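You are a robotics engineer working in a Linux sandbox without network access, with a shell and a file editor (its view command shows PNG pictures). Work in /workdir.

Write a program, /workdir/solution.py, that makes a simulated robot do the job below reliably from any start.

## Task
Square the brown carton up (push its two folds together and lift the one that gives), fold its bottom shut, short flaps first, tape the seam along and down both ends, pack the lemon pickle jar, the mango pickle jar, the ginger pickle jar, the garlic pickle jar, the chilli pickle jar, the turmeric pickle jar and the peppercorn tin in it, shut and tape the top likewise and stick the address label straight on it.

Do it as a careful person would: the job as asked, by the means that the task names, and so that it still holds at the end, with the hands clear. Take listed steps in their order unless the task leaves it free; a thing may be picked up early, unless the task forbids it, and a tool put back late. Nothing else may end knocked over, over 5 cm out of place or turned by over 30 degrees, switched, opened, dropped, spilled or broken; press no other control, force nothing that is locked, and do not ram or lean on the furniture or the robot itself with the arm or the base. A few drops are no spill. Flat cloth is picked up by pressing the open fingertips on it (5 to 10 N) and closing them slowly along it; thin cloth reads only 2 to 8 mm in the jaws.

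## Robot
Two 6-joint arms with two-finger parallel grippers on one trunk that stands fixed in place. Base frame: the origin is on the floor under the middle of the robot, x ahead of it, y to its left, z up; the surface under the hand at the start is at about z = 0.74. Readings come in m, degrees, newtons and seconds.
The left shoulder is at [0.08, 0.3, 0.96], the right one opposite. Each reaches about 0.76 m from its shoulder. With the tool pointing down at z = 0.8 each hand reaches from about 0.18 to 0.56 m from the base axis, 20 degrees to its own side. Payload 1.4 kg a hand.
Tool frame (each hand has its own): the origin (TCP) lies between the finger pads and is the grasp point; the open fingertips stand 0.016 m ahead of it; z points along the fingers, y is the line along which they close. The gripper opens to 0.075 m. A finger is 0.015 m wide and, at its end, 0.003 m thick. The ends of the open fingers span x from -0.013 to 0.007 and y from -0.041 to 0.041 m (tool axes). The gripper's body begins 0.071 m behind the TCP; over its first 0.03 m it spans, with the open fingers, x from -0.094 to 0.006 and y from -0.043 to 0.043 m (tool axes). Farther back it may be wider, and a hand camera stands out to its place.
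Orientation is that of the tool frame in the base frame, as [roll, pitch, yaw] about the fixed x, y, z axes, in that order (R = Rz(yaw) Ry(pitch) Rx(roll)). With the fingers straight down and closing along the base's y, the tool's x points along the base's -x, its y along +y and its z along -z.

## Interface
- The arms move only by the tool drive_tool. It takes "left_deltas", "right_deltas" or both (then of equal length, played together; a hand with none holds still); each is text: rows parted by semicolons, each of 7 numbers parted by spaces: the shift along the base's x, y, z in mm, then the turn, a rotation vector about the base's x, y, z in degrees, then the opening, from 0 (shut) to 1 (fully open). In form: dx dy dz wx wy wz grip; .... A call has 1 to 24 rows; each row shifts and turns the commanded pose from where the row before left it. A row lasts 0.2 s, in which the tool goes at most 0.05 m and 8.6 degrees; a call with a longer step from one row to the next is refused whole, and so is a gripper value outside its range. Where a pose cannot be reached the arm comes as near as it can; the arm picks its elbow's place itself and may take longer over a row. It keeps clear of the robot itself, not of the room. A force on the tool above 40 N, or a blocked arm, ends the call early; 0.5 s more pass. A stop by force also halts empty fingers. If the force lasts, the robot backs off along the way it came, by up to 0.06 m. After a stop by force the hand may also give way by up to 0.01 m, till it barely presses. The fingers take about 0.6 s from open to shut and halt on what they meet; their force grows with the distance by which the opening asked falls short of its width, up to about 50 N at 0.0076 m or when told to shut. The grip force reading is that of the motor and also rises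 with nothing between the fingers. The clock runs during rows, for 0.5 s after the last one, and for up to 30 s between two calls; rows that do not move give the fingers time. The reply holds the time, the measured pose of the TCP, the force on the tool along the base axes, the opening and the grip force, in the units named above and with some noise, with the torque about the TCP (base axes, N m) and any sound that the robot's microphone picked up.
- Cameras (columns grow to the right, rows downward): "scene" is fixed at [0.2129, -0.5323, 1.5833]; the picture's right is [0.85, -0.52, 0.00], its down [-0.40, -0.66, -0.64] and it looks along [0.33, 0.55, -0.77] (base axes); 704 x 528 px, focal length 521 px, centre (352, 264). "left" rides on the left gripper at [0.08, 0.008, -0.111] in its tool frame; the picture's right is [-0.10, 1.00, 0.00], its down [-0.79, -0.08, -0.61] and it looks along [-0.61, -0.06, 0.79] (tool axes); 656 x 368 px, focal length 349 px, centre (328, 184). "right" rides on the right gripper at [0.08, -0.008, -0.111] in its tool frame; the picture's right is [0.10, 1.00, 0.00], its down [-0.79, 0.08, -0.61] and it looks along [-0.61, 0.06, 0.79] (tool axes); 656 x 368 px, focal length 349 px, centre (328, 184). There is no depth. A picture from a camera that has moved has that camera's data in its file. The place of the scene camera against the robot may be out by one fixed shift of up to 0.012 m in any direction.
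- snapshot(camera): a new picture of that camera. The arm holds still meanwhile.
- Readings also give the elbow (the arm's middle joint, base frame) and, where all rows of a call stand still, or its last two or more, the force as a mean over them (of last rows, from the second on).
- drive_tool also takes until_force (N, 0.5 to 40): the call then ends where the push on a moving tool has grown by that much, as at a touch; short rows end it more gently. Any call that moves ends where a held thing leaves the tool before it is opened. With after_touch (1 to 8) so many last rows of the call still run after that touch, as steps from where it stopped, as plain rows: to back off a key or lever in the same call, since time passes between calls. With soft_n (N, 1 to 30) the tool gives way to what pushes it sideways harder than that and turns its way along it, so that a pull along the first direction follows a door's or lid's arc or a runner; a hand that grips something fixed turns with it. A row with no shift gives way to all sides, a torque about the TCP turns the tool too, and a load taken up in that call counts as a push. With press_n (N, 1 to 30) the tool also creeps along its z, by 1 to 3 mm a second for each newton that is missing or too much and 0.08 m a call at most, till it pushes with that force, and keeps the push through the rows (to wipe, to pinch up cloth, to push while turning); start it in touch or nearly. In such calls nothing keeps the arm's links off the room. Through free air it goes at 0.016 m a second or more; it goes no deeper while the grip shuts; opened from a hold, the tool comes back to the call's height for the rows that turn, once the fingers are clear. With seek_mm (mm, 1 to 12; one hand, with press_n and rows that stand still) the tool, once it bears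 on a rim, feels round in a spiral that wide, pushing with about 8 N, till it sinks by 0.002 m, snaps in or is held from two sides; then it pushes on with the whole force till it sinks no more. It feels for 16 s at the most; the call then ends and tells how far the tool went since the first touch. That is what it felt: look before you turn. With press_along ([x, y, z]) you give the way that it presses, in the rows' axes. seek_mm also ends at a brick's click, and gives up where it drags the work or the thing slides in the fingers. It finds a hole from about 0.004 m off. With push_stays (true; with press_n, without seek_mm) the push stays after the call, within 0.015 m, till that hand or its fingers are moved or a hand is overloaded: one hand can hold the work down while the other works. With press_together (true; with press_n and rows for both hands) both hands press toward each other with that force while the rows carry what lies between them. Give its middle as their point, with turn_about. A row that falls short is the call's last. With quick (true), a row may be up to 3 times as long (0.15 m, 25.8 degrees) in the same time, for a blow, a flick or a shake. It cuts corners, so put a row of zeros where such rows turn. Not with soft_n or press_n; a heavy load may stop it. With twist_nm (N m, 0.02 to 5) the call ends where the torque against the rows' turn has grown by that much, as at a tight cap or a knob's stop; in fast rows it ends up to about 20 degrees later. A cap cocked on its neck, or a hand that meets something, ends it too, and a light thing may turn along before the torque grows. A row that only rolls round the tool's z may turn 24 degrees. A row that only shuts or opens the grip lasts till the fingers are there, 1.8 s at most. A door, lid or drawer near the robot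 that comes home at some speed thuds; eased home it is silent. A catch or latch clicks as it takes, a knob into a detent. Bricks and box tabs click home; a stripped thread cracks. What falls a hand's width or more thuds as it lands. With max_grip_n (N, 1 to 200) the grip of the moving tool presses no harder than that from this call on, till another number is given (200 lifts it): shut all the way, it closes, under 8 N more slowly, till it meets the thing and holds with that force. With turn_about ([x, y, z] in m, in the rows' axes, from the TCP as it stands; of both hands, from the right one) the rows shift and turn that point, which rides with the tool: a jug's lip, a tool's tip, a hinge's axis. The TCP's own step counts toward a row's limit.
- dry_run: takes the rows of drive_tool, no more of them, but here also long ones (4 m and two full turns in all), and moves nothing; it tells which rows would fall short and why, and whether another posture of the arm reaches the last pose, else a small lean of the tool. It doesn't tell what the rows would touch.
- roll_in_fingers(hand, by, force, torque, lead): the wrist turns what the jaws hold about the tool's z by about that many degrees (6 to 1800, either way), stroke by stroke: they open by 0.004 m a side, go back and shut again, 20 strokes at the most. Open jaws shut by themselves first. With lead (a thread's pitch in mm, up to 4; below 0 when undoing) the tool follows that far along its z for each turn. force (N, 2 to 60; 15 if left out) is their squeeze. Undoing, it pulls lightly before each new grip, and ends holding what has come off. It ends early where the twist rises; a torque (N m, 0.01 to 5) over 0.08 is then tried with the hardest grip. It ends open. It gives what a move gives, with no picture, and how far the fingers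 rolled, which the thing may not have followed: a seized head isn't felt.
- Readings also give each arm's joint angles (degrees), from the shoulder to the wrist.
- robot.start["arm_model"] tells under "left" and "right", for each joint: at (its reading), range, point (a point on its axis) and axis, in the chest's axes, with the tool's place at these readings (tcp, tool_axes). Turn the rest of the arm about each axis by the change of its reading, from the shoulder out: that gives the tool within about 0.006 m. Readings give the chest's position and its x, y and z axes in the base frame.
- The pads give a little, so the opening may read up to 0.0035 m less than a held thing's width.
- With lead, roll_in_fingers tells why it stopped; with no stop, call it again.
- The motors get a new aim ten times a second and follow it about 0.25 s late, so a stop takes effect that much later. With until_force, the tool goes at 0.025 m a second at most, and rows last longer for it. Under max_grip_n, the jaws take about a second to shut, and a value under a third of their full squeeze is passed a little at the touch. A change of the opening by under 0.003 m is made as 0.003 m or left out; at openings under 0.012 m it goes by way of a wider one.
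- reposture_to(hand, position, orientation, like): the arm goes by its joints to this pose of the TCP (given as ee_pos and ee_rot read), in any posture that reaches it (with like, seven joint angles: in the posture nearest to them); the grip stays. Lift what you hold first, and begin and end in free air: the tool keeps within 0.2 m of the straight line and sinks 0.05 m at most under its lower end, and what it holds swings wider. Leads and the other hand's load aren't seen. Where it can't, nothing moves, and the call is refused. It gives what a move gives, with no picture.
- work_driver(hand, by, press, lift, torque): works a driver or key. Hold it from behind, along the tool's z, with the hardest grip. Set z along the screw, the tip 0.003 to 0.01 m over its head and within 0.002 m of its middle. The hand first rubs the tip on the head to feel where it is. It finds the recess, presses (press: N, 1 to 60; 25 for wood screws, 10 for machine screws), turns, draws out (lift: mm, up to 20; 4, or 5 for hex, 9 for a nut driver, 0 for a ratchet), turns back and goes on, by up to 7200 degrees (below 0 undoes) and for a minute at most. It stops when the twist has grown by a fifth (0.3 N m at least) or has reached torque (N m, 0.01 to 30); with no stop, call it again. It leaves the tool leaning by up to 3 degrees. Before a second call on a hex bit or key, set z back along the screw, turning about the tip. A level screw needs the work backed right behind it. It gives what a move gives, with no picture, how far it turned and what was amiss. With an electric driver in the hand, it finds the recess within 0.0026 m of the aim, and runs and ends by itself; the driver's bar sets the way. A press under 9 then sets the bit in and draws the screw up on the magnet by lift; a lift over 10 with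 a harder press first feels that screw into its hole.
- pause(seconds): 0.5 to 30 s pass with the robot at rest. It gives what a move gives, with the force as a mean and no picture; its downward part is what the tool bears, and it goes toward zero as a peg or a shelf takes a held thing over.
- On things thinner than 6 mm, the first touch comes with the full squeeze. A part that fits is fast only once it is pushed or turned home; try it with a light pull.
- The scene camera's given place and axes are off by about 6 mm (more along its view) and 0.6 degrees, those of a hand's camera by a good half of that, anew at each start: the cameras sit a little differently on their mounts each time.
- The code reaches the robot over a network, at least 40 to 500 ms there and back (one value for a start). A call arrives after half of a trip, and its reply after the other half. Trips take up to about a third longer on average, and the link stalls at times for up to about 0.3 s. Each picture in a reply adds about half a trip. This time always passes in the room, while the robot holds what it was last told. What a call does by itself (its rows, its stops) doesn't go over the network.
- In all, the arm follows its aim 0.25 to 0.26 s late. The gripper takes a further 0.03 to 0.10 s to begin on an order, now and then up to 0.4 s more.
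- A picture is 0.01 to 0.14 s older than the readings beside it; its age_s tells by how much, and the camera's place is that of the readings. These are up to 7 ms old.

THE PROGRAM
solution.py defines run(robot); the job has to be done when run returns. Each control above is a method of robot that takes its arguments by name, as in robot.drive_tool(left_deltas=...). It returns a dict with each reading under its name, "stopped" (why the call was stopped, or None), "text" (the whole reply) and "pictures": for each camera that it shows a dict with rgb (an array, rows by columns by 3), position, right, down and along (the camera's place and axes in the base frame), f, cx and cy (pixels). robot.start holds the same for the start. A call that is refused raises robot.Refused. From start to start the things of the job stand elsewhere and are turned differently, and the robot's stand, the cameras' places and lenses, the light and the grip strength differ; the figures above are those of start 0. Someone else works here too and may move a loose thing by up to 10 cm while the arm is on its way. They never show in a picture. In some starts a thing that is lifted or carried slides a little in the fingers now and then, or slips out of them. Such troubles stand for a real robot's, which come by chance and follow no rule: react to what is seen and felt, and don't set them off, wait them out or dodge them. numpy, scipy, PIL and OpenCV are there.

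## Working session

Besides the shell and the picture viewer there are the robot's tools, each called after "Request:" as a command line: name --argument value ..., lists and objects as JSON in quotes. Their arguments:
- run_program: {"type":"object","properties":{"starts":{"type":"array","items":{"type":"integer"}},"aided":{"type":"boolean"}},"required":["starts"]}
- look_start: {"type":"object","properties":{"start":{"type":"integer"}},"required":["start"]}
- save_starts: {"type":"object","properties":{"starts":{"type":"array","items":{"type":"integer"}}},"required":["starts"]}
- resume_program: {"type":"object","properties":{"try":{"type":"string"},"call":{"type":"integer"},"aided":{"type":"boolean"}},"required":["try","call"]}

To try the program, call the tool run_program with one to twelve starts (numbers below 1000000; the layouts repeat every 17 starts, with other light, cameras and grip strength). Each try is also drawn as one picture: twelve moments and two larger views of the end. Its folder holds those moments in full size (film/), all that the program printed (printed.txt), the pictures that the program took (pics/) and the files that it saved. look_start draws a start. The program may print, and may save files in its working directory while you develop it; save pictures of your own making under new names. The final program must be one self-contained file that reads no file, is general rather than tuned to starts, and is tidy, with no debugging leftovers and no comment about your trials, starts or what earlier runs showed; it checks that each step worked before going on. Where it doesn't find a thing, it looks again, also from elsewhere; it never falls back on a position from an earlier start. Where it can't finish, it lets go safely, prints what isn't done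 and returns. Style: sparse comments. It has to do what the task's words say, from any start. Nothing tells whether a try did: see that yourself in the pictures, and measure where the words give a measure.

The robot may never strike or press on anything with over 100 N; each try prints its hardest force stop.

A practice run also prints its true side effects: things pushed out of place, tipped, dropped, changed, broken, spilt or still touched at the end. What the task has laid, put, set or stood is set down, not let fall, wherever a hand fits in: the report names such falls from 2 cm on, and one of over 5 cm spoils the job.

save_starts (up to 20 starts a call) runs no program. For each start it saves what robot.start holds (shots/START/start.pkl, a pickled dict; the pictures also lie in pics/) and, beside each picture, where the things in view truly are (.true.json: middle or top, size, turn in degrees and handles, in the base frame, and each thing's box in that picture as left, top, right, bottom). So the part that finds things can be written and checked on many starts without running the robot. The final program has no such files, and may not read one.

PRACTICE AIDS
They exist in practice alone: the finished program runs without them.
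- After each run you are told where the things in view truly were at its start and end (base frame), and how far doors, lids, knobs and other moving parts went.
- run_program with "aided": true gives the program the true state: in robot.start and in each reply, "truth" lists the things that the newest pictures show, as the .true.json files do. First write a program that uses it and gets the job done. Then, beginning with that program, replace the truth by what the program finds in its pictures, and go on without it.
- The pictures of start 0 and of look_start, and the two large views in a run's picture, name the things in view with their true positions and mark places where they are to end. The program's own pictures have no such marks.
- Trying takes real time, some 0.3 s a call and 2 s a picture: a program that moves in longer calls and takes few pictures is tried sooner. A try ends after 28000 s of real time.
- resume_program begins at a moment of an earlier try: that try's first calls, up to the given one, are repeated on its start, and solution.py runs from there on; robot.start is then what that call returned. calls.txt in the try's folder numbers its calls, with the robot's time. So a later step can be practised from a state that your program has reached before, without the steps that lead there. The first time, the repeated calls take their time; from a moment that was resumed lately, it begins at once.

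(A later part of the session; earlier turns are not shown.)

```bash
cd /workdir/dev; cat motion.py
```

```text
from kin import *
from shape import *
import collections
import re
import itertools


class Trouble(Exception):
    pass


Row = collections.namedtuple('Row', 'aim sent lead grip')


def deltas(rows):
    steps = [(*(b.sent.p - a.sent.p) * 1000, *np.degrees(rlog(b.sent.r @ a.sent.r.T)), b.grip) for a, b in zip(rows, rows[1:])]
    return ';'.join(' '.join('%.4f' % value for value in step) for step in steps)


class Rig:
    """Both arms: readings, the commanded poses and motion along paths."""

    def __init__(self, robot):
        self.robot = robot
        self.reading, self.q, self.joints, self.width = {}, {}, {}, {}
        self.read(robot.start)
        self.aim, self.sent = dict(self.reading), dict(self.reading)
        self.grip = {h: min(1.0, self.width[h] / 0.0745) for h in (L, R)}
        self.lead = {h: np.zeros(6) for h in (L, R)}
        self.held, self.astray, self.heard = {}, set(), ''

    def read(self, reply):
        for h in (L, R) if 'clock' in reply else ():
            self.reading[h] = Pose(reply[h + '_ee_pos'], Rotation.from_euler('xyz', reply[h + '_ee_rot'], degrees=True).as_matrix())
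            self.q[h] = joints_from_reading(h, reply[h + '_joint angles'])
            self.joints[h] = np.clip(self.joints.get(h, self.q[h]), self.q[h] - BACKLASH, self.q[h] + BACKLASH)
            self.width[h] = reply[h + '_width']
        self.pose = {h: self.reading[h] @ fk(h, self.q[h], AS_READ).inv() @ fk(h, self.joints[h]) for h in (L, R)}

    def call(self, name, **args):
        reply = getattr(self.robot, name)(**args)
        self.read(reply)
        self.heard += str(reply.get('heard', ''))
        return reply

    def recalibrate(self, errors):
        ERROR.update(errors)
        self.aim = {h: fk(h, ik(h, self.sent[h], AS_READ)[0] - self.lead[h]) for h in (L, R)}
        self.read({})

    def tip(self, hand):
        return self.pose[hand] @ TIP

    def rows(self, hand, path):
        """For each (pose, grip) of a path the command, which leads each joint by its friction."""
        rows = [Row(self.aim[hand], self.sent[hand], self.lead[hand], self.grip[hand])]
        before = ik(hand, self.aim[hand])[0]
        for pose, grip in path:
            q, margin = ik(hand, pose)
            if margin < -5:
                raise Trouble('the %s hand cannot reach %s' % (hand, np.round(pose.p, 2)))
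            q = np.clip(q, Q_LOW, Q_HIGH)
            lead = np.clip(rows[-1].lead + 1.5 * (q - before), -friction(q), friction(q))
            last, to, before = rows[-1].sent, fk(hand, q + lead, AS_READ), q
            rows.append(Row(pose, last.toward(to, 1 / max(1, np.linalg.norm(to.p - last.p) / 0.0495, angle_between(to.r, last.r) / 8.5)), lead, grip))
        return rows

    def play(self, paths, rest=0, **options):
        """Plays lists of (pose, grip), one entry a row."""
        n, done = max(len(path) for path in paths.values()) + rest, 0
        while done < n:
            rows = {h: self.rows(h, [path[min(i, len(path) - 1)] for i in range(done, min(done + 24, n))]) for h, path in paths.items()}
            reply = self.call('drive_tool', **options, **{h + '_deltas': deltas(rows[h]) for h in rows})
            short = re.findall(r'(left|right) hand out of reach.*?row (\d+):.*?short by ([\d.]+) m and ([\d.]+) deg', reply['text'])
            count = int(short[0][1]) if short else min(24, n - done)
            for h in rows:
                end = Row(self.pose[h], self.reading[h], np.zeros(6), rows[h][1].grip) if reply['stopped'] else rows[h][count]
                self.aim[h], self.sent[h], self.lead[h], self.grip[h] = end
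            for h, _, metres, degrees in short:
                self.aim[h], self.sent[h] = self.pose[h], self.reading[h]
                self.astray.add(h)
            if reply['stopped'] or any(float(metres) > 0.02 or float(degrees) > 12 for _, _, metres, degrees in short):
                raise Trouble(reply['stopped'] or 'a hand falls short of its aim')
            done += count

    def place(self, hand, pose):
        """Goes to a pose given outright, which also brings the commanded pose back in step."""
        q = ik(hand, pose)[0]
        to = fk(hand, q, AS_READ)
        self.call('reposture_to', hand=hand, position=to.p.tolist(), like=[float(v) for v in reading_from_joints(hand, q)],
                  orientation=Rotation.from_matrix(to.r).as_euler('xyz', degrees=True).tolist())
        self.aim[hand], self.sent[hand], self.lead[hand] = pose, to, np.zeros(6)
        self.astray.discard(hand)

    def go(self, targets, speed=0.2, turn=38.0, grip=None, rest=0):
        """Straight moves through each hand's list of poses, in step with one another."""
        targets = {h: [eased(h, p, 4) for p in ([t] if isinstance(t, Pose) else t)] for h, t in targets.items()}
        paths, at = {h: [] for h in targets}, self.aim
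        for k in range(max(len(t) for t in targets.values())):
            to = {h: t[min(k, len(t) - 1)] for h, t in targets.items()}
            seconds = max(max(np.linalg.norm(to[h].p - at[h].p) / speed, angle_between(to[h].r, at[h].r) / turn) for h in to)
            n = max(1, math.ceil(seconds / 0.2 - 1e-6))
            for h in to:
                paths[h] += [(at[h].toward(to[h], (i + 1) / n), (grip or {}).get(h, self.grip[h])) for i in range(n)]
            at = to
        self.play(paths, rest)

    def swing(self, targets, grip=None, rest=0, speed=0.22):
        """Moves through each hand's list of poses with the joints turning evenly."""
        paths = {}
        for h, poses in targets.items():
            q, paths[h] = ik(h, self.aim[h])[0], []
            for pose in [poses] if isinstance(poses, Pose) else poses:
                to = ik(h, eased(h, pose, 4))[0]
                fine = [fk(h, q + (to - q) * t) for t in np.linspace(0, 1, 13)]
                seconds = 12 * max(max(np.linalg.norm(a.p - b.p) / speed, angle_between(a.r, b.r) / 40.0) for a, b in zip(fine, fine[1:]))
                n = max(1, math.ceil(seconds / 0.2), math.ceil(np.abs(to - q).max() / 12))
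                paths[h] += [(fk(h, q + (to - q) * (i + 1) / n), (grip or {}).get(h, self.grip[h])) for i in range(n)]
                q = to
        self.play(paths, rest)

    def body(self, hand, pose=None):
        pose = pose or self.aim[hand]
        return np.vstack([moved(pose, self.held.get(hand, NO_BALLS)), all_balls(hand, pose, 0.075 * self.grip[hand])])

    def travel(self, targets, grip=None, rest=0):
        """Takes the hands to these poses by clear ways, together where they cannot meet."""
        targets = {h: eased(h, goal, 4) for h, goal in targets.items()}
        for h in self.astray & set(targets):
            self.place(h, eased(h, self.aim[h], 4))
        while targets:
            paths, swept = {}, {h: self.body(h) for h in (L, R)}
            for h, goal in targets.items():
                opening = 0.075 * max(self.grip[h], (grip or {}).get(h, 0))
                path = route(h, self.aim[h], goal, self.obstacles(), swept[OTHER[h]], opening, self.held.get(h, NO_BALLS))
                if path:
                    paths[h], qs = path, [ik(h, pose)[0] for pose in [self.aim[h]] + path]
                    swept[h] = np.vstack([self.body(h, fk(h, a + (b - a) * t))[-26:] for a, b in zip(qs, qs[1:]) for t in np.linspace(0, 1, 4)])
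            if not paths:
                raise Trouble('there is no clear way for the %s hand' % ' or the '.join(targets))
            self.swing(paths, grip, rest)
            targets = {h: goal for h, goal in targets.items() if h not in paths}

    def jaws(self, hand, grip, force=200):
        self.play({hand: [(self.aim[hand], grip)]}, max_grip_n=force)

    def settle(self, hand, pose, tries=2, speed=0.1):
        """Goes to the pose and makes up for what the soft joints leave; returns the offset that this took."""
        bias = np.zeros(3)
        for k in range(tries + 1):
            self.go({hand: pose.shifted(bias)}, speed=speed)
            miss = pose.p - self.pose[hand].p
            if k == tries or np.linalg.norm(miss) < 0.002:
                return bias
            bias = bias + 0.85 * miss
```

```bash
cd /workdir/dev; cat sight.py box.py gun.py jars.py
```

```text
from motion import *
from shape import *
from scipy import ndimage


def sample(image, uv):
    uv = np.asarray(uv, np.float32)
    if not uv.size:
        return np.zeros(uv.shape[:-1] + image.shape[2:], image.dtype)
    flat = uv.reshape(-1, uv.shape[-2], 2)
    return cv2.remap(image, flat[..., 0], flat[..., 1], cv2.INTER_LINEAR).reshape(uv.shape[:-1] + image.shape[2:])


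def plane(x0, x1, y0, y1, z, step):
    xs, ys = np.meshgrid(np.arange(x0, x1, step), np.arange(y0, y1, step), indexing='ij')
    return np.stack([xs, ys, np.full(xs.shape, z)], -1)


def ramp(value, low, high):
    return np.clip((value - low) / (high - low), 0, 1)


class View:
    """A picture, the place it was taken from, and which of its pixels the arms leave free."""

    def __init__(self, name, shot, read=None, joints=None):
        self.name, self.q, self.f, self.centre = name, joints, shot['f'], vec(shot['cx'], shot['cy']) - 0.5
        axes = Rotation.from_matrix(np.column_stack([shot['right'], shot['down'], shot['along']])).as_matrix()
        self.pose = self.given = Pose(shot['position'], axes)
        self.log = np.log(cv2.GaussianBlur(shot['rgb'].astype(np.float32), (0, 0), 0.8) + 12)
        self.usable = np.ones(self.log.shape[:2], np.float32)
        if joints is not None:
            self.mount = camera_mount(name)
            self.foot = self.given @ (fk(name, read, AS_READ) @ self.mount).inv()

    def correct(self, arm, lens):
        """Puts the camera where it truly was, given the errors of its arm and of its own seat."""
        pose = self.given if self.q is None else self.foot @ fk(self.name, self.q, arm) @ self.mount
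        self.pose = pose @ Pose(lens[:3], rexp(lens[3:]))

    def project(self, points, pose=None):
        pose = pose or self.pose
        c = (np.asarray(points, float) - pose.p) @ pose.r
        return self.centre + self.f * c[..., :2] / np.maximum(c[..., 2:], 1e-3)

    def on_plane(self, uv, z):
        ray = self.pose.r @ np.r_[(uv - self.centre) / self.f, 1]
        return self.pose.p + ray * (z - self.pose.p[2]) / ray[2]

    def hide_fingers(self, opening):
        mask = np.zeros(self.usable.shape, np.uint8)
        profile = ((0.001, 0.008, 0.002), (0.015, 0.014, 0.004), (0.03, 0.023, 0.009), (0.045, 0.035, 0.017), (0.06, 0.052, 0.023), (0.08, 0.08, 0.026))
        for side in (-1, 1):
            rings = [[(x, side * (opening / 2 + y), 0.018 - back) for x in (0.007, -reach) for y in (0, rib)] for back, reach, rib in profile]
            for a, b in zip(rings, rings[1:]):
                cv2.fillConvexPoly(mask, cv2.convexHull(self.project(a + b, self.mount).astype(np.int32)), 1)
        mask[int(0.84 * len(mask)):] = 1
        self.usable[cv2.dilate(mask, np.ones((9, 9), np.uint8)) > 0] = 0

    def hide(self, balls):
        for ball in balls:
            way = (ball[:3] - self.pose.p) @ self.pose.r
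            if way[2] > 0.5 * np.linalg.norm(way) > ball[3]:
                size = self.f * (ball[3] + 0.006) * np.linalg.norm(way) / way[2] ** 2
                cv2.circle(self.usable, tuple(int(v) for v in self.project(ball[:3])), int(size), 0, -1)

    def table_colour(self):
        uv = self.project(plane(0.28, 0.7, -0.5, 0.45, TABLE, 0.01))
        seen = sample(self.log, uv)[sample(self.usable, uv) > 0.99]
        grey = seen[(np.ptp(seen, axis=1) < 0.25) & (seen.mean(1) > 4.2)]
        return np.median(grey, 0) if len(grey) > 40 else None

    def balance(self, cast):
        self.log = self.log - (cast - cast.mean()).astype(np.float32)
        self.red, self.yellow = self.log[..., 0] - self.log[..., 1], self.log[..., 1] - self.log[..., 2]
        self.tan = ramp(np.minimum(self.red, self.yellow), 0.07, 0.19)
        self.crimson = ramp(self.red - self.yellow, 0.1, 0.5)
        self.dark = ramp(float(cast.mean()) - self.log.max(2), 0.45, 0.85)


def discs(view, z, radius, area, least=0.5):
    """Level discs of one even colour: for each the share of its rim that is seen, its middle, radius and colour."""
    grid = plane(*area, z, radius / 14)
    uv = view.project(grid)
    flat, usable = sample(view.log, uv), (sample(view.usable, uv) > 0.99).astype(np.float32)
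    gx, gy = (cv2.Sobel(flat, cv2.CV_32F, *d) / 8 for d in ((0, 1), (1, 0)))
    xx, xy, yy = (gx * gx).sum(2), (gx * gy).sum(2), (gy * gy).sum(2)
    ring, seen = np.zeros_like(usable), np.zeros_like(usable)
    for c, s, _ in (heading(a).tolist() for a in range(0, 180, 15)):
        across = np.maximum(xx * c * c + 2 * xy * c * s + yy * s * s, 0)
        edge = np.minimum(np.sqrt(across) - 0.5 * np.sqrt(np.maximum(xx + yy - across, 0)), 0.06) / 0.06
        edge = cv2.dilate(edge * usable, np.ones((3, 3)))
        for reach in (-14, 14):
            back = np.float32([[1, 0, reach * s], [0, 1, reach * c]])
            ring += cv2.warpAffine(edge, back, usable.shape[::-1])
            seen += cv2.warpAffine(usable, back, usable.shape[::-1])
    core = cv2.getStructuringElement(cv2.MORPH_ELLIPSE, (21, 21)).astype(np.float32)
    rough = cv2.filter2D(np.minimum(np.sqrt(xx + yy), 0.1) * usable, -1, core) / (cv2.filter2D(usable, -1, core) + 1)
    score = cv2.GaussianBlur((ring / np.maximum(seen, 19) - 14 * rough) * usable, (0, 0), 1)
    found = [rim_of(view, point, radius) for point in grid[(score == ndimage.maximum_filter(score, 21)) & (score > 0.33)]]
    return sorted((disc for disc in found if disc[0] > least and 0.78 < disc[2] / radius < 1.2), key=lambda disc: -disc[0])


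def rim_of(view, middle, radius):
    around = np.array([heading(a) for a in range(0, 360, 6)])
    radii = np.arange(0.6, 1.4, 0.02) * radius
    for _ in range(2):
        uv = view.project(middle + around[:, None] * radii[:, None])
        strip, usable = sample(view.log, uv), sample(view.usable, uv) > 0.99
        step = np.linalg.norm(ndimage.gaussian_filter1d(strip, 1.5, axis=1, order=1), axis=2) * usable
        peak = (step == ndimage.maximum_filter1d(step, 5, axis=1)) & (step > np.maximum(0.009, 0.2 * step.max(1, keepdims=True)))
        peak[:, [0, -1]] = False
        good = peak.any(1) & usable[np.arange(len(around)), peak.argmax(1) + 1]
        if good.sum() < 20:
            return 0.0, middle, radius, None
        points, fit = (around * radii[peak.argmax(1), None])[good, :2], vec(0, 0, radius)
        for scale in np.r_[0.15, 0.1, 0.06, 0.04, [0.025] * 6] * radius:
            d = np.linalg.norm(points - fit[:2], axis=1)
            weight = 1 / (1 + ((d - fit[2]) / scale) ** 2)
            rows = np.vstack([np.column_stack([(points - fit[:2]) / d[:, None], np.ones(len(d))]) * weight[:, None], 0.3 * np.eye(3)])
            fit += np.linalg.lstsq(rows, np.r_[(d - fit[2]) * weight, 0, 0, 0.3 * (radius - fit[2])], rcond=None)[0]
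        middle = middle + vec(*fit[:2], 0)
    pixel = np.linalg.norm(middle - view.pose.p) / view.f
    share = np.sum(np.abs(d - fit[2]) < max(0.035 * radius, 0.8 * pixel)) / len(around)
    return share, middle, fit[2], np.median(strip[good, :6].reshape(-1, 3), 0)


def silhouette(view, solids, shrink=1):
    """The pixels that convex pieces, each given by its corners, would cover."""
    mask = np.zeros((len(view.usable) // shrink, view.usable.shape[1] // shrink), np.uint8)
    for corners in solids:
        if ((corners - view.pose.p) @ view.pose.r[:, 2]).min() > 0.01:
            uv = np.clip((view.project(corners) + 0.5) / shrink - 0.5, -3000, 3000)
            cv2.fillConvexPoly(mask, cv2.convexHull(np.round(uv * 16).astype(np.int32)), 1, cv2.LINE_8, 4)
    return mask


def outline_match(view, quads, reach):
    """Pairs the outline of flat pieces with the carton's edge in the picture; returns a function giving the misses in pixels."""
    mask, corners = silhouette(view, quads), view.project(quads)
    pieces, weights, normals = [], [], []
    for k, i in np.ndindex(len(quads), 4):
        along = corners[k, i - 1] - corners[k, i]
        normal = vec(along[1], -along[0]) / (np.linalg.norm(along) + 1e-9)
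        for t in np.linspace(0, 1, 2 + int(np.linalg.norm(quads[k, i - 1] - quads[k, i]) / 0.015))[1:-1]:
            pieces.append(k)
            weights.append(np.eye(4)[i] * t + np.eye(4)[i - 1] * (1 - t))
            normals.append(normal * np.sign(normal @ (corners[k, i] - corners[k].mean(0))))
    pieces, weights, normals = np.array(pieces), np.array(weights), np.array(normals)
    uv = view.project(np.einsum('ni,nij->nj', weights, quads[pieces]))
    offsets = np.arange(-reach - 5, reach + 5.1, 0.5)
    at = uv[:, None] + normals[:, None] * offsets[:, None]
    fall = -7.5 * ndimage.gaussian_filter1d(sample(view.tan, at), 3, axis=1, order=1)
    fall *= (ndimage.minimum_filter1d(sample(view.usable, at), 9, axis=1) > 0.99) & (np.abs(offsets) <= reach)
    best = np.arange(len(uv)), (fall * np.exp(-0.5 * (offsets / reach) ** 2)).argmax(1)
    keep = (fall[best] > 0.45) & (sample(mask, uv + 2 * normals) == 0)
    pieces, weights, normals, uv = pieces[keep], weights[keep], normals[keep], at[best][keep]
    return lambda moved: ((view.project(np.einsum('ni,nij->nj', weights, moved[pieces])) - uv) * normals).sum(1)


def cover(views, shade, model, starts, steps, spread, shrink=2, holes=0):
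    """Moves a model till its pieces cover the most pixels of a shade and the fewest others; its last pieces may be holes.

    Returns its merit, its values, and the share of its pixels that agree."""
    images = []
    for view in views:
        size = (view.usable.shape[1] // shrink, len(view.usable) // shrink)
        images.append([cv2.resize(a, size, interpolation=cv2.INTER_AREA) for a in ((getattr(view, shade) - 0.5) * view.usable, view.usable)])

    def masks(v):
        solids = model(v)
        for view in views:
            mask = silhouette(view, solids, shrink).astype(np.float32)
            yield mask - 2 * silhouette(view, solids[-holes:], shrink) if holes else mask

    def merit(v, start):
        return sum(np.vdot(image, mask) for (image, _), mask in zip(images, masks(v))) * shrink ** 2 - 8 * np.sum(((v - start) / spread) ** 2)

    v = start = max(np.array(starts, float), key=lambda v: merit(v, v))
    best = merit(v, v)
    for scale in (1, 0.5, 0.25, 0.1, 0.04):
        for _ in range(12):
            before = v
            for step in np.diag(steps) * scale:
                for trial in (v + step, v - step):
                    value = merit(trial, start)
                    if value > best:
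                        v, best = trial, value
                        break
            if v is before:
                break
            value = merit(2 * v - before, start)
            if value > best:
                v, best = 2 * v - before, value
    seen = sum(np.vdot(usable, np.abs(mask)) for (_, usable), mask in zip(images, masks(v))) * shrink ** 2
    return best, v, 0.5 + merit(v, v) / max(seen, 1000)
from kin import *
from kin import _turn
from shape import *
HALF_L, HALF_W, WALL, FLAP = 0.11, 0.08, 0.096, 0.08
ENDS, SIDES = (X, -X), (Y, -Y)
LYING, BOTTOM_UP, ON_END, UPRIGHT = 'lying', 'bottom up', 'on end', 'upright'
# Where the carton stands (x, y, heading of its seam) for both hands to reach its bottom, its inside and its top.
BOTTOM_WORK, TURNING, PACKING, TOP_WORK = (0.435, -0.08, 133), (0.46, -0.06, 146), (0.375, 0.05, 143), (0.457, -0.06, 141)
LABEL_Z = TABLE + 0.075


def hand_axes(toward, lean, spin=0.0):
    return down(toward, lean) @ rot(Z, spin)


def level(x, y, z, yaw):
    return Pose((x, y, z), _turn(2, yaw))


def flap_frame(box, out, angle):
    """A flap's frame: origin mid-hinge, x along the hinge, y toward its free edge, z out of its outer face."""
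    a = math.radians(angle)
    hinge = out * (HALF_L - 0.002) - 0.004 * Z if out[0] else out * (HALF_W - 0.002)
    up, normal = Z * math.cos(a) - out * math.sin(a), out * math.cos(a) + Z * math.sin(a)
    return box @ Pose(hinge, np.column_stack([(-out[1], out[0], 0), up, normal]))


def standing_quads(angles, depth):
    quads = []
    for out, angle in zip(ENDS + SIDES, angles):
        a = math.radians(angle)
        hinge = out * HALF_L - 0.004 * Z if out[0] else out * HALF_W
        half = (HALF_W if out[0] else HALF_L) * vec(-out[1], out[0], 0)
        edge = hinge + (FLAP + 0.001) * (Z * math.cos(a) - out * math.sin(a))
        low = hinge * vec(1, 1, 0) - depth * Z
        quads += [(low - half, low + half, hinge + half, hinge - half), (hinge - 0.97 * half, hinge + 0.97 * half, edge + 0.97 * half, edge - 0.97 * half)]
    return np.array(quads + [(*quads[0][:2], *quads[2][:2])])


def lying_quads(angle):
    a = math.radians(angle)
    rise = 2 * HALF_W * vec(-math.cos(a), 0, math.sin(a)) + 0.003 * Z
    ring = [vec(HALF_L, 0, 0.003), vec(-HALF_L, 0, 0.003), vec(-HALF_L, 0, 0.003) + rise, vec(HALF_L, 0, 0.003) + rise]
    wide = [(WALL / 2 + FLAP + extra) * Y for extra in (0.001, -0.003) * 2]
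    return np.array([(p - w, p + w, q + w, q - w) for p, q, w in zip(ring, ring[1:] + ring[:1], wide)])


class Carton:
    """How and where the carton stands, with the angles of its upper flaps or, while it lies, of its short walls.

    Its frame lies in the middle of the upper rim, or of the wall that it lies on, with x along the long walls."""

    def __init__(self, stance, place, angles=(0, 0, 0, 0)):
        self.stance, self.place, self.angles = stance, np.array(place, float), np.array(angles, float)
        depth = WALL + (FLAP + 0.001 if stance == BOTTOM_UP else 0.002)
        self.frame = level(place[0], place[1], TABLE + {LYING: 0, ON_END: HALF_L}.get(stance, depth), place[2])
        if stance == ON_END:
            self.frame = self.frame @ Pose(r=rot(Y, 90))
        self.quads = self.frame @ (lying_quads(*angles) if stance == LYING else standing_quads(angles, depth))

    def moved(self, place):
        return Carton(self.stance, place, self.angles)

    def folded(self, *angles):
        return Carton(self.stance, self.place, angles)

    def angle_of(self, side):
        return self.angles[2 if side[1] > 0 else 3]

    def with_flap(self, side, angle):
        return self.folded(*self.angles[:2], *((angle, self.angles[3]) if side[1] > 0 else (self.angles[2], angle)))

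    def near(self, place, within, turned):
        return np.linalg.norm(self.place[:2] - place[:2]) < within and abs(self.place[2] - place[2]) < turned

    def blocks(self):
        sides = [(q.mean(0), q[1] - q[0], q[3] - q[0]) for q in self.quads]
        return [(Pose(middle, tool_axes(np.cross(a, b), a)), vec(np.linalg.norm(a), np.linalg.norm(b), 0.005) / 2) for middle, a, b in sides]


def corners(xs, ys, zs):
    return np.array(list(itertools.product(xs, ys, zs)))


def feeder_solids(v):
    """The dark feeder and the label on it, whose middle and heading are given."""
    label = level(v[0], v[1], LABEL_Z, v[2])
    return [label @ corners((-0.027, 0.082), (-0.058, 0.058), (TABLE - LABEL_Z, -0.001)), label @ corners((-0.057, 0.057), (-0.038, 0.038), [0])]


def label_block(label):
    return label @ Pose((0.012, 0, -0.037)), vec(0.07, 0.058, 0.038)
from box import *

# The tape gun's frame lies in the middle of its handle, x toward the roller, z along the reel's axle.
ROLLER, REEL, REEL_R = vec(0.237, -0.046, 0), vec(0.128, 0.025, 0.027), 0.0375
REEL_RIM = np.array([REEL + REEL_R * heading(a) for a in range(0, 360, 20)])
GUN_BALLS = np.array([(x, 0, 0, 0.022) for x in (-0.05, -0.015, 0.015, 0.05)] + [(*(REEL + 0.028 * heading(a))[:2], 0, 0.032) for a in range(0, 360, 60)]
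                     + [(0.2, -0.015, 0, 0.03), (0.234, -0.033, 0.014, 0.016), (0.234, -0.033, -0.014, 0.016)])


def handle_grip(along, slant, camera, deep):
    return Pose((along, 0, -deep), tool_axes(rot(Y, -slant) @ -Z, camera))


# The tool in the gun's frame: to turn the gun on the table, to take it for taping, and as it then sits.
TURN_GRIP, TAPE_GRIP, HOLD = handle_grip(0.015, 0, -X, 0.008), handle_grip(0.05, 20, X, 0.008), handle_grip(0.05, 20, X, 0.003)


def gun_by_reel(x, y, yaw):
    return level(x, y, TABLE + 0.029, yaw) @ Pose(-REEL * vec(1, 1, 0))


def gun_solids(gun):
    """The red parts of the gun."""
    return [gun @ corners((-0.06, 0.065), (-0.011, 0.011), (-0.017, 0.017)), gun @ REEL_RIM]


def gun_block(gun):
    return gun @ Pose((0.095, 0.01, 0)), vec(0.16, 0.07, 0.03)


def gun_at(point, travel, tilt):
    """The upright gun with its roller at a point, tilted forward along its travel."""
    r = rot(Z, travel) @ rot(Y, -tilt) @ np.column_stack([-Z, -X, Y])
    return Pose(point - r @ ROLLER, r)


def gun_command(gun, force=(0, 0, 0)):
    """The right tool's command that carries the gun at this pose, its roller pushing with the force."""
    q = ik(R, gun @ HOLD)[0]
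    torque = jacobian(R, q, gun @ vec(0.115, 0.015, 0))[:3].T @ vec(0, 0, 4.0) + jacobian(R, q, gun @ ROLLER)[:3].T @ np.asarray(force, float)
    return fk(R, q + np.degrees(torque / STIFFNESS))
from box import *

# Places in the carton (along, across), the lean of the hand, and the side to which its camera points.
SLOTS = [(-0.077, 0, 35, X), (0.077, 0, 0, X), (-0.039, 0.047, 0, Y), (-0.039, -0.047, 0, -Y),
         (0.039, 0.047, 0, Y), (0.039, -0.047, 0, -Y), (0.002, 0, 0, X)]
FLOOR = TABLE + 0.009
LEANS = (0, 14, 26, 36, 46, 54)


def jar_block(top):
    return Pose(top * vec(1, 1, 0.5) + Z * TABLE / 2), vec(0.022, 0.022, (top[2] - TABLE) / 2)


def jar_gap(balls, tops):
    """The least distance of balls from standing jars, each given by the middle of its lid."""
    if not len(tops):
        return 1.0
    d = balls[:, None, :3] - np.asarray(tops)
    return (np.hypot(np.maximum(np.hypot(d[..., 0], d[..., 1]) - 0.025, 0), np.maximum(d[..., 2], 0)) - balls[:, 3:]).min()


def jar_grip(hand, top, lean, deep, others, blocks):
    """The best way down to a standing jar at this lean: its merit (1 is roomy) and the poses to look from, pause at and grip in."""
    best = -1.0, None
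    for yaw in range(-105, 106, 15) if lean == 0 else range(-45, 46, 15):
        toward = bearing(top - foot(hand)) + yaw
        pose = Pose(top - Z * (deep + 0.0001 * lean), down(toward, lean))
        path = [Pose(pose.p + (0.035 + 0.0005 * lean) * Z - (0.01 + 0.001 * lean) * pose.r[:, 2], down(toward, 0.7 * lean)),
                pose.shifted(0.035 * Z - 0.01 * pose.r[:, 2]), pose]
        merit = min(min(ik(hand, p)[1] for p in path[1:]) / 10, 1) - 0.0005 * abs(yaw)
        if merit > max(best[0], 0.2):
            balls = np.vstack([all_balls(hand, p, 0.072) for p in path[1:]])
            room = min(jar_gap(balls, others), clearance(balls[:, :3], balls[:, 3], blocks + [TOP, TRUNK]))
            best = max(best, (min(merit, room / 0.016), path), key=lambda way: way[0])
    return best
```

```bash
cd /workdir/dev; cat eyes.py devtools.py layouts.py
```

```text
from sight import *
from box import *
from gun import *
from jars import *

TIN = 'peppercorn tin'
GOODS = ['lemon pickle jar', 'mango pickle jar', 'ginger pickle jar', 'garlic pickle jar', 'chilli pickle jar', 'turmeric pickle jar', TIN]
TOPS = dict({name: TABLE + 0.07 for name in GOODS}, **{TIN: TABLE + 0.052, 'reel': TABLE + 0.056})
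LID_R = 0.0226
# Hue, strength and purity of the coloured lids, as `lid_name` measures them.
LID_COLOURS = {GOODS[0]: (64, 0.2, 1.1), GOODS[1]: (133, -0.9, 0.7), GOODS[2]: (18, -1.1, 0.48), GOODS[4]: (1, 0.1, 1.15), GOODS[5]: (15.5, 0.25, 1.05)}
# Tool positions and `hand_axes` from which the two cameras see the whole table with the wrists turned many ways.
SURVEY = {L: [((0.35, 0.15, 1.05), (15, 30, -60)), ((0.45, 0.2, 0.95), (-90, 45, 180)), ((0.35, 0.15, 1.1), (-60, 45, -75)),
              ((0.3, 0.1, 1.05), (15, 45, 165)), ((0.4, 0.35, 1.0), (60, 15, 105))],
          R: [((0.4, 0.0, 0.95), (105, 30, 150)), ((0.3, -0.15, 1.05), (15, 30, 75)), ((0.4, -0.35, 0.95), (45, 45, 150)),
              ((0.5, -0.3, 1.05), (-30, 30, -60)), ((0.5, -0.35, 1.0), (-60, 30, -165))]}
WATCH = {L: Pose((0.25, 0.3, 1.1), hand_axes(0, 45, 45)), R: Pose((0.4, -0.4, 1.1), hand_axes(30, 45, -45))}


def lid_name(radius, colour, grey):
    """Tells the goods apart by the lid's colour against the table's; a sheen leaves the hue of linear light as it is."""
    light = np.exp(2.2 * (colour - grey))
    chroma = light[:2] - light[1:]
    purity = np.linalg.norm(colour[:2] - colour[1:])
    if purity < 0.13:
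        return GOODS[3] if (colour.mean() - grey + 0.05) / 0.2 + (radius - 0.0214) / 0.0015 > 0 else TIN
    features = vec(bearing(chroma), math.log(np.linalg.norm(chroma)), purity)
    miss = {name: np.linalg.norm((features - own) / (5, 0.6, 0.3)) for name, own in LID_COLOURS.items()}
    name = min(miss, key=miss.get)
    return name if miss[name] < 3.6 else None


def lids(view, area=(0.15, 0.8, -0.2, 0.58), rise=0.0):
    """The lids in a picture, as (name, pixel)."""
    grey = view.table_colour()
    grey = 5.0 if grey is None else grey.mean()
    found = [(lid_name(radius, colour, grey), view.project(middle)) for _, middle, radius, colour in discs(view, TOPS[GOODS[0]] + rise, LID_R, area)]
    return [lid for lid in found if lid[0]]


def lid_near(view, name, top):
    """The middle of a lid that a close picture shows about where it is expected."""
    radius = 0.0205 if name == TIN else LID_R
    rims = [rim_of(view, top + d, radius) for d in [0 * X] + [0.009 * heading(a) for a in range(0, 360, 60)]]
    rims = [rim for rim in rims if rim[0] > 0.5 and 0.88 < rim[2] / radius < 1.12]
    return max(rims, key=lambda rim: rim[0])[1] if rims else None


def reels(view, area=(0.3, 0.7, -0.62, -0.15)):
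    """The red middle of the tape gun's reel, where a picture shows it."""
    return [('reel', view.project(middle)) for _, middle, _, colour in discs(view, TOPS['reel'], REEL_R, area, 0.45)
            if colour[0] - colour[1] > 0.55 and colour[1] - colour[2] < 0.3]


def arm_error(hand, v):
    """An arm's error from that of its joints and of its tool's place in the middle of its reach."""
    q = ik(hand, Pose((0.35, 0.2 * SIDE[hand], 0.9), down()), AS_READ)[0]
    return np.r_[v[:6], v[6:9] + fk(hand, q, AS_READ).p - fk(hand, q, np.r_[v[:6], 0, 0, 0, 0]).p, 1]


def calibrate(views):
    """Finds the errors of both arms and all cameras, the lids and the flat carton so that all pictures agree."""
    sightings = [(view, name, uv) for view in views for name, uv in lids(view) + reels(view)]
    names = sorted({name for _, name, _ in sightings})
    places = []
    for name in names:
        points = np.array([view.on_plane(uv, TOPS[name]) for view, other, uv in sightings if other == name])
        places += list(points[np.minimum(np.linalg.norm(points[:, None] - points, axis=2), 0.06).sum(1).argmin(), :2])
    arm = np.r_[0.45, 0.5, 0.7, 2, 1.5, 2.7, [0.003] * 3, [0.0015] * 3, [0.005] * 3]
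    spread = np.r_[arm, arm, [0.012] * 3, [0.008] * 3, 0.3, 0.3, 100, [0.3] * len(places)]
    start = np.r_[np.zeros(36), 0.42, 0.02, 95, places]

    def apply(v):
        errors = {L: arm_error(L, v), R: arm_error(R, v[15:])}
        lenses = {L: v[9:15], R: v[24:30], 'scene': v[30:36]}
        for view in views:
            view.correct(errors.get(view.name), lenses[view.name])
        return errors, lenses, {name: vec(*v[39 + 2 * k:41 + 2 * k], TOPS[name]) for k, name in enumerate(names)}

    def flat(v):
        return Carton(LYING, v, [2]).quads

    def misfit(scaled, matches, soft):
        v = start + scaled * spread
        spots = apply(v)[2]
        quads = flat(v[36:39])
        misses = np.concatenate([view.project(spots[name]) - uv for view, name, uv in sightings] + [0.45 * match(quads) for match in matches])
        return np.r_[misses / (1 + (misses / soft) ** 2) ** 0.4, scaled]

    scaled = np.zeros(len(start))
    for reach, soft in ((0, 30), (0, 5), (12, 3), (5, 2)):
        v = start + scaled * spread
        apply(v)
        if reach == 12:
            v[36:39] = cover(views, 'tan', flat, [v[36:39]], (0.03, 0.03, 10), (1, 1, 300), 4)[1]
        matches = [outline_match(view, flat(v[36:39]), reach) for view in views] if reach else []
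        scaled = least_squares(misfit, (v - start) / spread, args=(matches, soft), method='lm', ftol=1e-3, max_nfev=600).x
    errors, lenses, spots = apply(start + scaled * spread)
    misses = [(name, np.linalg.norm(view.project(spots[name]) - uv)) for view, name, uv in sightings]
    return errors, lenses, {name: spots[name] for name, miss in misses if miss < 4}, (start + scaled * spread)[36:39]


class Eyes(Rig):
    """What stands where on the table, as the three cameras show it."""

    def __init__(self, robot):
        super().__init__(robot)
        self.jars, self.packed, self.guesses = {}, [], []
        self.carton = self.gun = self.label = None
        self.fixtures = [(Pose((0.5, 0, TABLE)), vec(0.4, 1, 0.1)), board(0.6), beyond(0.47 * Y, Y)]

    def furniture(self):
        blocks = self.fixtures + (self.carton.blocks if self.carton else [])
        return blocks + ([gun_block(self.gun)] if self.gun else []) + ([label_block(self.label)] if self.label else [])

    def obstacles(self):
        return self.furniture() + [jar_block(top) for top in self.jars.values()]

    def shoot(self, name):
        view = View(name, self.call('snapshot', camera=name)['pictures'][name], self.q.get(name), self.joints.get(name))
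        if name in self.q:
            view.hide_fingers(self.width[name])
        return view

    def hide_arms(self, view):
        for hand in {L, R} - {view.name}:
            view.hide(self.body(hand, self.pose[hand]))
        return view

    def look(self, name):
        view = self.shoot(name)
        view.correct(ERROR.get(name), self.lenses[name])
        view.balance(self.casts[name])
        return self.hide_arms(view)

    def look_round(self, hand):
        """Views of a hand's half of the table from one place after another."""
        for point, axes in SURVEY[hand][::-1]:
            self.travel({OTHER[hand]: WATCH[OTHER[hand]], hand: Pose(vec(*point) + 0.03 * Z, hand_axes(*axes))})
            yield [self.look(hand), self.look('scene')]

    def survey(self):
        views = []
        for hand in (L, R):
            self.place(hand, self.pose[hand])
        for pair in zip(SURVEY[L][::-1], SURVEY[R]):
            self.travel({h: Pose(point, hand_axes(*axes)) for h, (point, axes) in zip((L, R), pair)}, grip={L: 0, R: 0}, rest=1)
            views += [self.hide_arms(self.shoot(h)) for h in (L, R)]
        views.append(self.hide_arms(self.shoot('scene')))
        self.casts = {}
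        for name in (L, R, 'scene'):
            colours = [view.table_colour() for view in views if view.name == name]
            self.casts[name] = np.median([c for c in colours if c is not None] or [np.full(3, 5.0)], 0)
        for view in views:
            view.balance(self.casts[view.name])
        errors, self.lenses, spots, place = calibrate(views)
        self.recalibrate(errors)
        self.jars = {name: spots[name] for name in GOODS if name in spots}
        self.carton = Carton(LYING, place, [2])
        if not self.fit_carton(views, [self.carton]):
            raise Trouble('the flat carton is not to be seen')
        self.find_gun(views)
        self.find_label(views)
        for name in GOODS:
            if name not in self.jars:
                self.find_jar(name)
        self.fence()

    def fence(self):
        """Bounds the board, the side wall and the things beyond the tape gun by what was seen before them."""
        tops = list(self.jars.values())
        front = max([0.62] + [x + 0.04 for x, y, _ in tops if y < 0.2])
        left = min([0.24] + [y - 0.07 for x, y, _ in tops if y >= 0.2 and x + 0.04 > front])
        self.fixtures = [board(front, left), beyond(max([0.49] + [y + 0.06 for _, y, _ in tops]) * Y, Y),
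                         (Pose((0.5, self.gun.p[1] - 0.45, TABLE)), vec(0.4, 0.3, 0.16))]

    def note_lids(self, view, lost=None):
        """Returns the goods that a view shows on the table, and takes note of any that has been moved."""
        seen, strays = {}, {}
        for name, uv in lids(view)[::-1]:
            same = [other for other, top in self.jars.items() if np.linalg.norm(view.on_plane(uv, top[2]) - top) < 0.018]
            if same:
                seen[same[0]] = view.on_plane(uv, TOPS[same[0]])
            elif name not in self.packed:
                strays[name] = view.on_plane(uv, TOPS[name])
        for name, top in strays.items():
            if name not in seen and (name == lost or np.linalg.norm(top - self.jars.get(name, top)) < 0.125):
                self.jars[name] = seen[name] = top
        return seen

    def find_jar(self, name):
        for views in self.look_round(L):
            if any(name in self.note_lids(view, name) for view in views):
                return
        raise Trouble('the %s is not to be seen' % name)

    def find_gun(self, views, guess=None):
        for views in itertools.chain([views], self.look_round(R)):
            starts = [(*view.on_plane(uv, TOPS['reel'])[:2], yaw) for view in views for _, uv in reels(view) for yaw in range(-180, 180, 15)]
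            starts += [(*(guess @ REEL)[:2], bearing(guess.r[:, 0]))] if guess else []
            if starts:
                _, v, share = cover(views, 'crimson', lambda v: gun_solids(gun_by_reel(*v)), starts, (0.008, 0.008, 4), (0.05, 0.05, 30), 1 + len(views) // 4)
                self.report('gun', v, share)
                if share > 0.7:
                    self.gun = gun_by_reel(*v)
                    return
        raise Trouble('the tape gun is not to be seen')

    def find_label(self, views):
        starts = list(itertools.product(np.arange(0.58, 0.88, 0.025), np.arange(-0.52, -0.16, 0.025), (-25, 0, 25)))
        for views in itertools.chain([views], self.look_round(R)):
            views = [view for view in views if view.name != L]
            v = cover(views, 'dark', feeder_solids, starts, (0.02, 0.02, 15), (1, 1, 300), 6, holes=1)[1]
            _, v, share = cover(views, 'dark', feeder_solids, [v], (0.005, 0.005, 4), (1, 1, 300), holes=1)
            self.report('label', v, share)
            if share > 0.67:
                self.label = level(v[0], v[1], LABEL_Z, v[2])
                return
        raise Trouble('the address label is not to be seen')

    def fit_carton(self, views, guesses):
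        """Takes over whichever guess at the carton can be brought to agree with the views best."""
        for view in views:
            view.hide([(*(top - Z * low), 0.028) for top in self.jars.values() for low in (0.012, 0.045)])
            view.hide(moved(self.gun, GUN_BALLS) if self.gun else [])
        fits = []
        for guess in guesses:
            def model(v):
                return Carton(guess.stance, v[:3], v[3:]).quads

            v, flaps = np.r_[guess.place, guess.angles], len(guess.angles)
            v = cover(views, 'tan', model, [v], [0.02, 0.02, 10] + [0] * flaps, [0.02, 0.02, 15] + [1] * flaps, 4)[1]
            fits.append((*cover(views, 'tan', model, [v], [0.006, 0.006, 3] + [24] * flaps, [0.02, 0.02, 15] + [12] * flaps), guess.stance))
        _, v, share, stance = max(fits, key=lambda fit: fit[0])
        self.report('carton', v, share, stance)
        if share > 0.85:
            self.carton = Carton(stance, v[:3], v[3:])
            self.guesses = [self.carton]
        return share > 0.85

    def watch(self, *guesses):
        """Steps back and sees how the carton stands now; the guesses say what the last move may have made of it."""
        self.guesses += guesses
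        self.travel(WATCH, grip={L: 0, R: 0}, rest=1)
        views = [self.look(name) for name in (L, R, 'scene')]
        if self.fit_carton(views, self.guesses):
            return views
        for more in self.look_round(R):
            if self.fit_carton(views + more, [guess.moved(guess.place + 0.06 * heading(a)) for guess in self.guesses for a in (0, 90, 180, 270)]):
                return views
        raise Trouble('the carton does not stand as it should')

    def report(self, *what):
        pass
import pickle, os, time, sys, traceback
import numpy as np
from job import *
import kin
np.set_printoptions(precision=3, suppress=True, linewidth=200)

class Spy:
    def __init__(self, robot, n=0):
        self._r = robot; self.last = None; self.n = n; self.start = robot.start; self.Refused = robot.Refused; self.truth = {}; self.when = {}
        self.log = open('log.pkl', 'ab'); self.clock = robot.start.get('clock', 0); self.pic = 0
        self._t(robot.start)
    def _t(self, r):
        self.seen = {t['name']: t for t in r.get('truth', [])}
        self.truth.update(self.seen); self.when.update({n: self.n for n in self.seen}); self.clock = r.get('clock', self.clock)
    def __getattr__(self, name):
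        def f(**a):
            r = getattr(self._r, name)(**a)
            self.n += 1
            self._t(r); self.last = r if "clock" in r else getattr(self, "last", None)
            rr = {k: v for k, v in r.items() if k != 'pictures'}
            pickle.dump((self.n, name, a, rr), self.log); self.log.flush()
            extra = {k: v for k, v in r.items() if 'reach' in k or k == 'heard' and v.replace('rip', '').strip(', ')}
            if extra: note('  [%d] %s' % (self.n, str(extra)[:200]))
            return r
        return f
    def fresh(self, back=3): return {n: t for n, t in self.truth.items() if self.when[n] > self.n - back}

def note(*a):
    with open('notes.txt', 'a') as f: print(*a, file=f)

_PIV = {'front bottom': (0, -0.078, -0.048), 'back bottom': (0, 0.078, -0.048), 'left bottom': (0.108, 0, -0.044), 'right bottom': (-0.108, 0, -0.044),
        'front top': (0, -0.078, 0.048), 'back top': (0, 0.078, 0.048), 'left top': (0.108, 0, 0.044), 'right top': (-0.108, 0, 0.044)}

def true_box(seen):
    ab = [(p, seen['brown carton %s flap' % k]['pivot']) for k, p in _PIV.items() if 'brown carton %s flap' % k in seen]
    if len(ab) < 3: return None
    a, b = map(np.array, zip(*ab))
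    r = Rotation.align_vectors(b - b.mean(0), a - a.mean(0))[0].as_matrix()
    return Pose(b.mean(0) - r @ a.mean(0), r)

def true_carton(seen, stance):
    """place and angles in the program's terms"""
    if stance == LYING:
        w = [t['now'] if 'back' not in n else 180 - t['now'] for n, t in seen.items() if 'wall' in n and 'now' in t][:1]; c = seen.get('brown carton')
        return np.r_[c['centre'][:2], c['yaw'] + 180, w] if c and w else None
    f = true_box(seen)
    if f is None: return None
    end = 'bottom' if stance == BOTTOM_UP else 'top'; rim = f @ vec(0, 0, -0.048 if end == 'bottom' else 0.048)
    u = f.r[:, 2] if stance == ON_END else f.r[:, 0] * np.sign(f.r[:, 0] @ heading(130))
    fr = Carton(stance, (*rim[:2], bearing(u))).frame; ang = []
    for out in ENDS + SIDES:
        c = [t['now'] for n, t in seen.items() if end + ' flap' in n and np.linalg.norm(fr @ (out * vec(.108, .078, 0)) - t['pivot']) < 0.04]
        ang.append(c[0] if c else np.nan)
    return np.r_[rim[:2], bearing(u), ang]

def mm(v): return np.round(np.asarray(v) * 1000).astype(int).tolist()

TRACE, CAMS = [], ["scene"]

class Dev(Job):
    looks = True
    def shoot(self, name):
        view = super().shoot(name); view.n = self.robot.n; return view
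    def state(self):
        return {k: v for k, v in self.__dict__.items() if k not in ('robot', 'undo')}
    def keep(self, tag):
        pickle.dump((self.robot.n, self.state(), dict(kin.ERROR)), open('state_%s.pkl' % tag, 'wb'))
    def play(self, paths, *a, **k):
        try: return super().play(paths, *a, **k)
        finally:
            F = self.robot.last; line = ['#%d' % self.robot.n] + ['%s tip%s miss%s F%s w%.0f' % (h[0], mm(self.tip(h)), mm(self.aim[h] @ TIP - self.tip(h)), mm(vec(*F[h + '_wrist_force']) / 1000), self.width[h] * 1e3) for h in paths]
            if TRACE and getattr(self, 'step', None) in TRACE:
                for c in CAMS: self.shoot(c)
                T = self.robot.fresh(len(CAMS)); t = true_carton(T, self.carton.stance); c = T.get('brown carton')
                if t is not None: line.append('| moved %s %.0f %s tilt %s' % (mm(t[:2] - self.carton.place[:2]), t[2] - self.carton.place[2], np.round(t[3:]), c and c['tilt']))
            with open('moves.txt', 'a') as f: print(*line, file=f)
    def fit_carton(self, views, guesses):
        pickle.dump(([v.n for v in views], [v.pose for v in views], [np.packbits(v.usable > .5) for v in views], [(g.stance, g.place, g.angles) for g in guesses], self.casts, self.jars, self.gun, self.robot.fresh(len(views) + 6 * (len(views) > 6))), open('fits.pkl', 'ab'))
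        self.nviews = len(views); return super().fit_carton(views, guesses)
    def report(self, what, *a):
        s = self.robot; T = s.fresh(); out = ''
        if what == 'carton':
            v, share, stance = a; t = true_carton(s.fresh(self.nviews + 6 * (self.nviews > 6)), stance)
            out = '%s %s %s share %.2f' % (stance, mm(v[:2]), np.round(v[2:]), share) + ('' if t is None else ' ERR %s %.1f true %s' % (mm(v[:2] - t[:2]), v[2] - t[2], np.round(t[3:])))
        elif what == 'gun':
            g = gun_by_reel(*a[0]); t = s.truth.get('red tape gun'); out = '%s %.0f share %.2f' % (mm(g.p[:2]), a[0][2], a[1]) + (' ERR %s %.1f' % (mm((g.p - t['handles'][0])[:2]), a[0][2] - t['yaw']) if t else '')
        elif what == 'label':
            t = s.truth.get('address label'); out = '%s %.0f share %.2f' % (mm(a[0][:2]), a[0][2], a[1]) + (' ERR %s %.1f' % (mm(a[0][:2] - t['centre'][:2]), a[0][2] - t['yaw'] - 90) if t else '')
        elif what == 'lid':
            name, seen, top, lean = a; t = s.truth.get(name); out = '%s lean %d' % (name[:6], lean) + (' was %s now %s' % (mm((top - t['centre'])[:2]), None if seen is None else mm((seen - t['centre'])[:2])) if t else ' seen %s' % (seen is not None))
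        elif what == 'roll': out = '%s %s' % (mm(a[:2]), mm(a[2]))
        else:
            out = ' '.join(str(np.round(x, 4) if isinstance(x, (float, np.ndarray)) else x) for x in a)
            if self.looks and what in ('arc', 'pressed', 'hold', 'gun up', 'view', 'label up', 'label down'):
                for c in {'gun up': (L, R), 'view': (L, 'scene'), 'label up': (R, 'scene'), 'label down': (R, 'scene')}.get(what, ('scene',)): self.shoot(c)
                T = s.fresh(); t = true_carton(T, self.carton.stance)
                if t is not None: out += ' moved %s %s' % (mm(t[:2] - self.carton.place[:2]), np.round(t[3:]))
                t = T.get('address label')
                if t and 'label' in what: out += ' label %s yaw %.0f tilt %s' % (mm(self.carton.frame.inv() @ vec(*t['centre'])), wrap(t['yaw'] - 90 - self.carton.place[2], 180), t['tilt'])
        note('#%d %s %s' % (s.n, what, out))

class Abort(BaseException): pass

def play(robot, last=99, first=0, source=None, troubles=0):
    try: return _play(robot, last, first, source, troubles)
    except Abort: print('ABORTED')

def _play(robot, last, first, source, troubles):
    count = [0]
    if source:
        n, d, err = pickle.load(open('/workdir/runs/%s/state_%d.pkl' % (source, first), 'rb'))
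        g = Dev.__new__(Dev); g.__dict__.update(d); g.robot = Spy(robot, n); kin.ERROR.update(err)
    else: g = Dev(Spy(robot))
    for k, (what, step) in list(enumerate(STEPS))[first:last + 1]:
        g.step = k; g.keep(k); note('== %d %s: call %d t %.0f' % (k, what, g.robot.n, g.robot.clock))
        def logged(job):
            try: step(job)
            except Exception as e:
                note('!! #%d %s %s' % (g.robot.n, str(e)[:200], [f.lineno for f in traceback.extract_tb(e.__traceback__) if 'job.py' in f.filename]))
                count[0] += 1
                if count[0] > troubles:
                    for c in (L, R, 'scene'): job.shoot(c)
                    raise Abort
                raise
        if not g.attempt(logged): print('GAVE UP at', what); return g
    g.keep(k + 1); note('== end: call %d t %.0f' % (g.robot.n, g.robot.clock)); print('done to', what)
    return g

def revive(robot, source, state, n=0):
    _, d, err = pickle.load(open('/workdir/runs/%s/state_%s.pkl' % (source, state), 'rb'))
    g = Dev.__new__(Dev); g.__dict__.update(d); g.robot = Spy(robot, n); kin.ERROR.update(err); g.read(robot.start)
    for h in (L, R): g.place(h, g.pose[h]); g.grip[h] = min(1, g.width[h] / 0.0745)
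    return g
import json,glob,math,numpy as np
def layout(s):
    T={}
    for f in sorted(glob.glob('/workdir/shots/%d/pics/*.true.json'%s)+glob.glob('/workdir/shots/%d/*.true.json'%s)):
        j=json.load(open(f)); j=j if isinstance(j,list) else j.get('things',j)
        for t in j: T.setdefault(t['name'],t)
    return T
```

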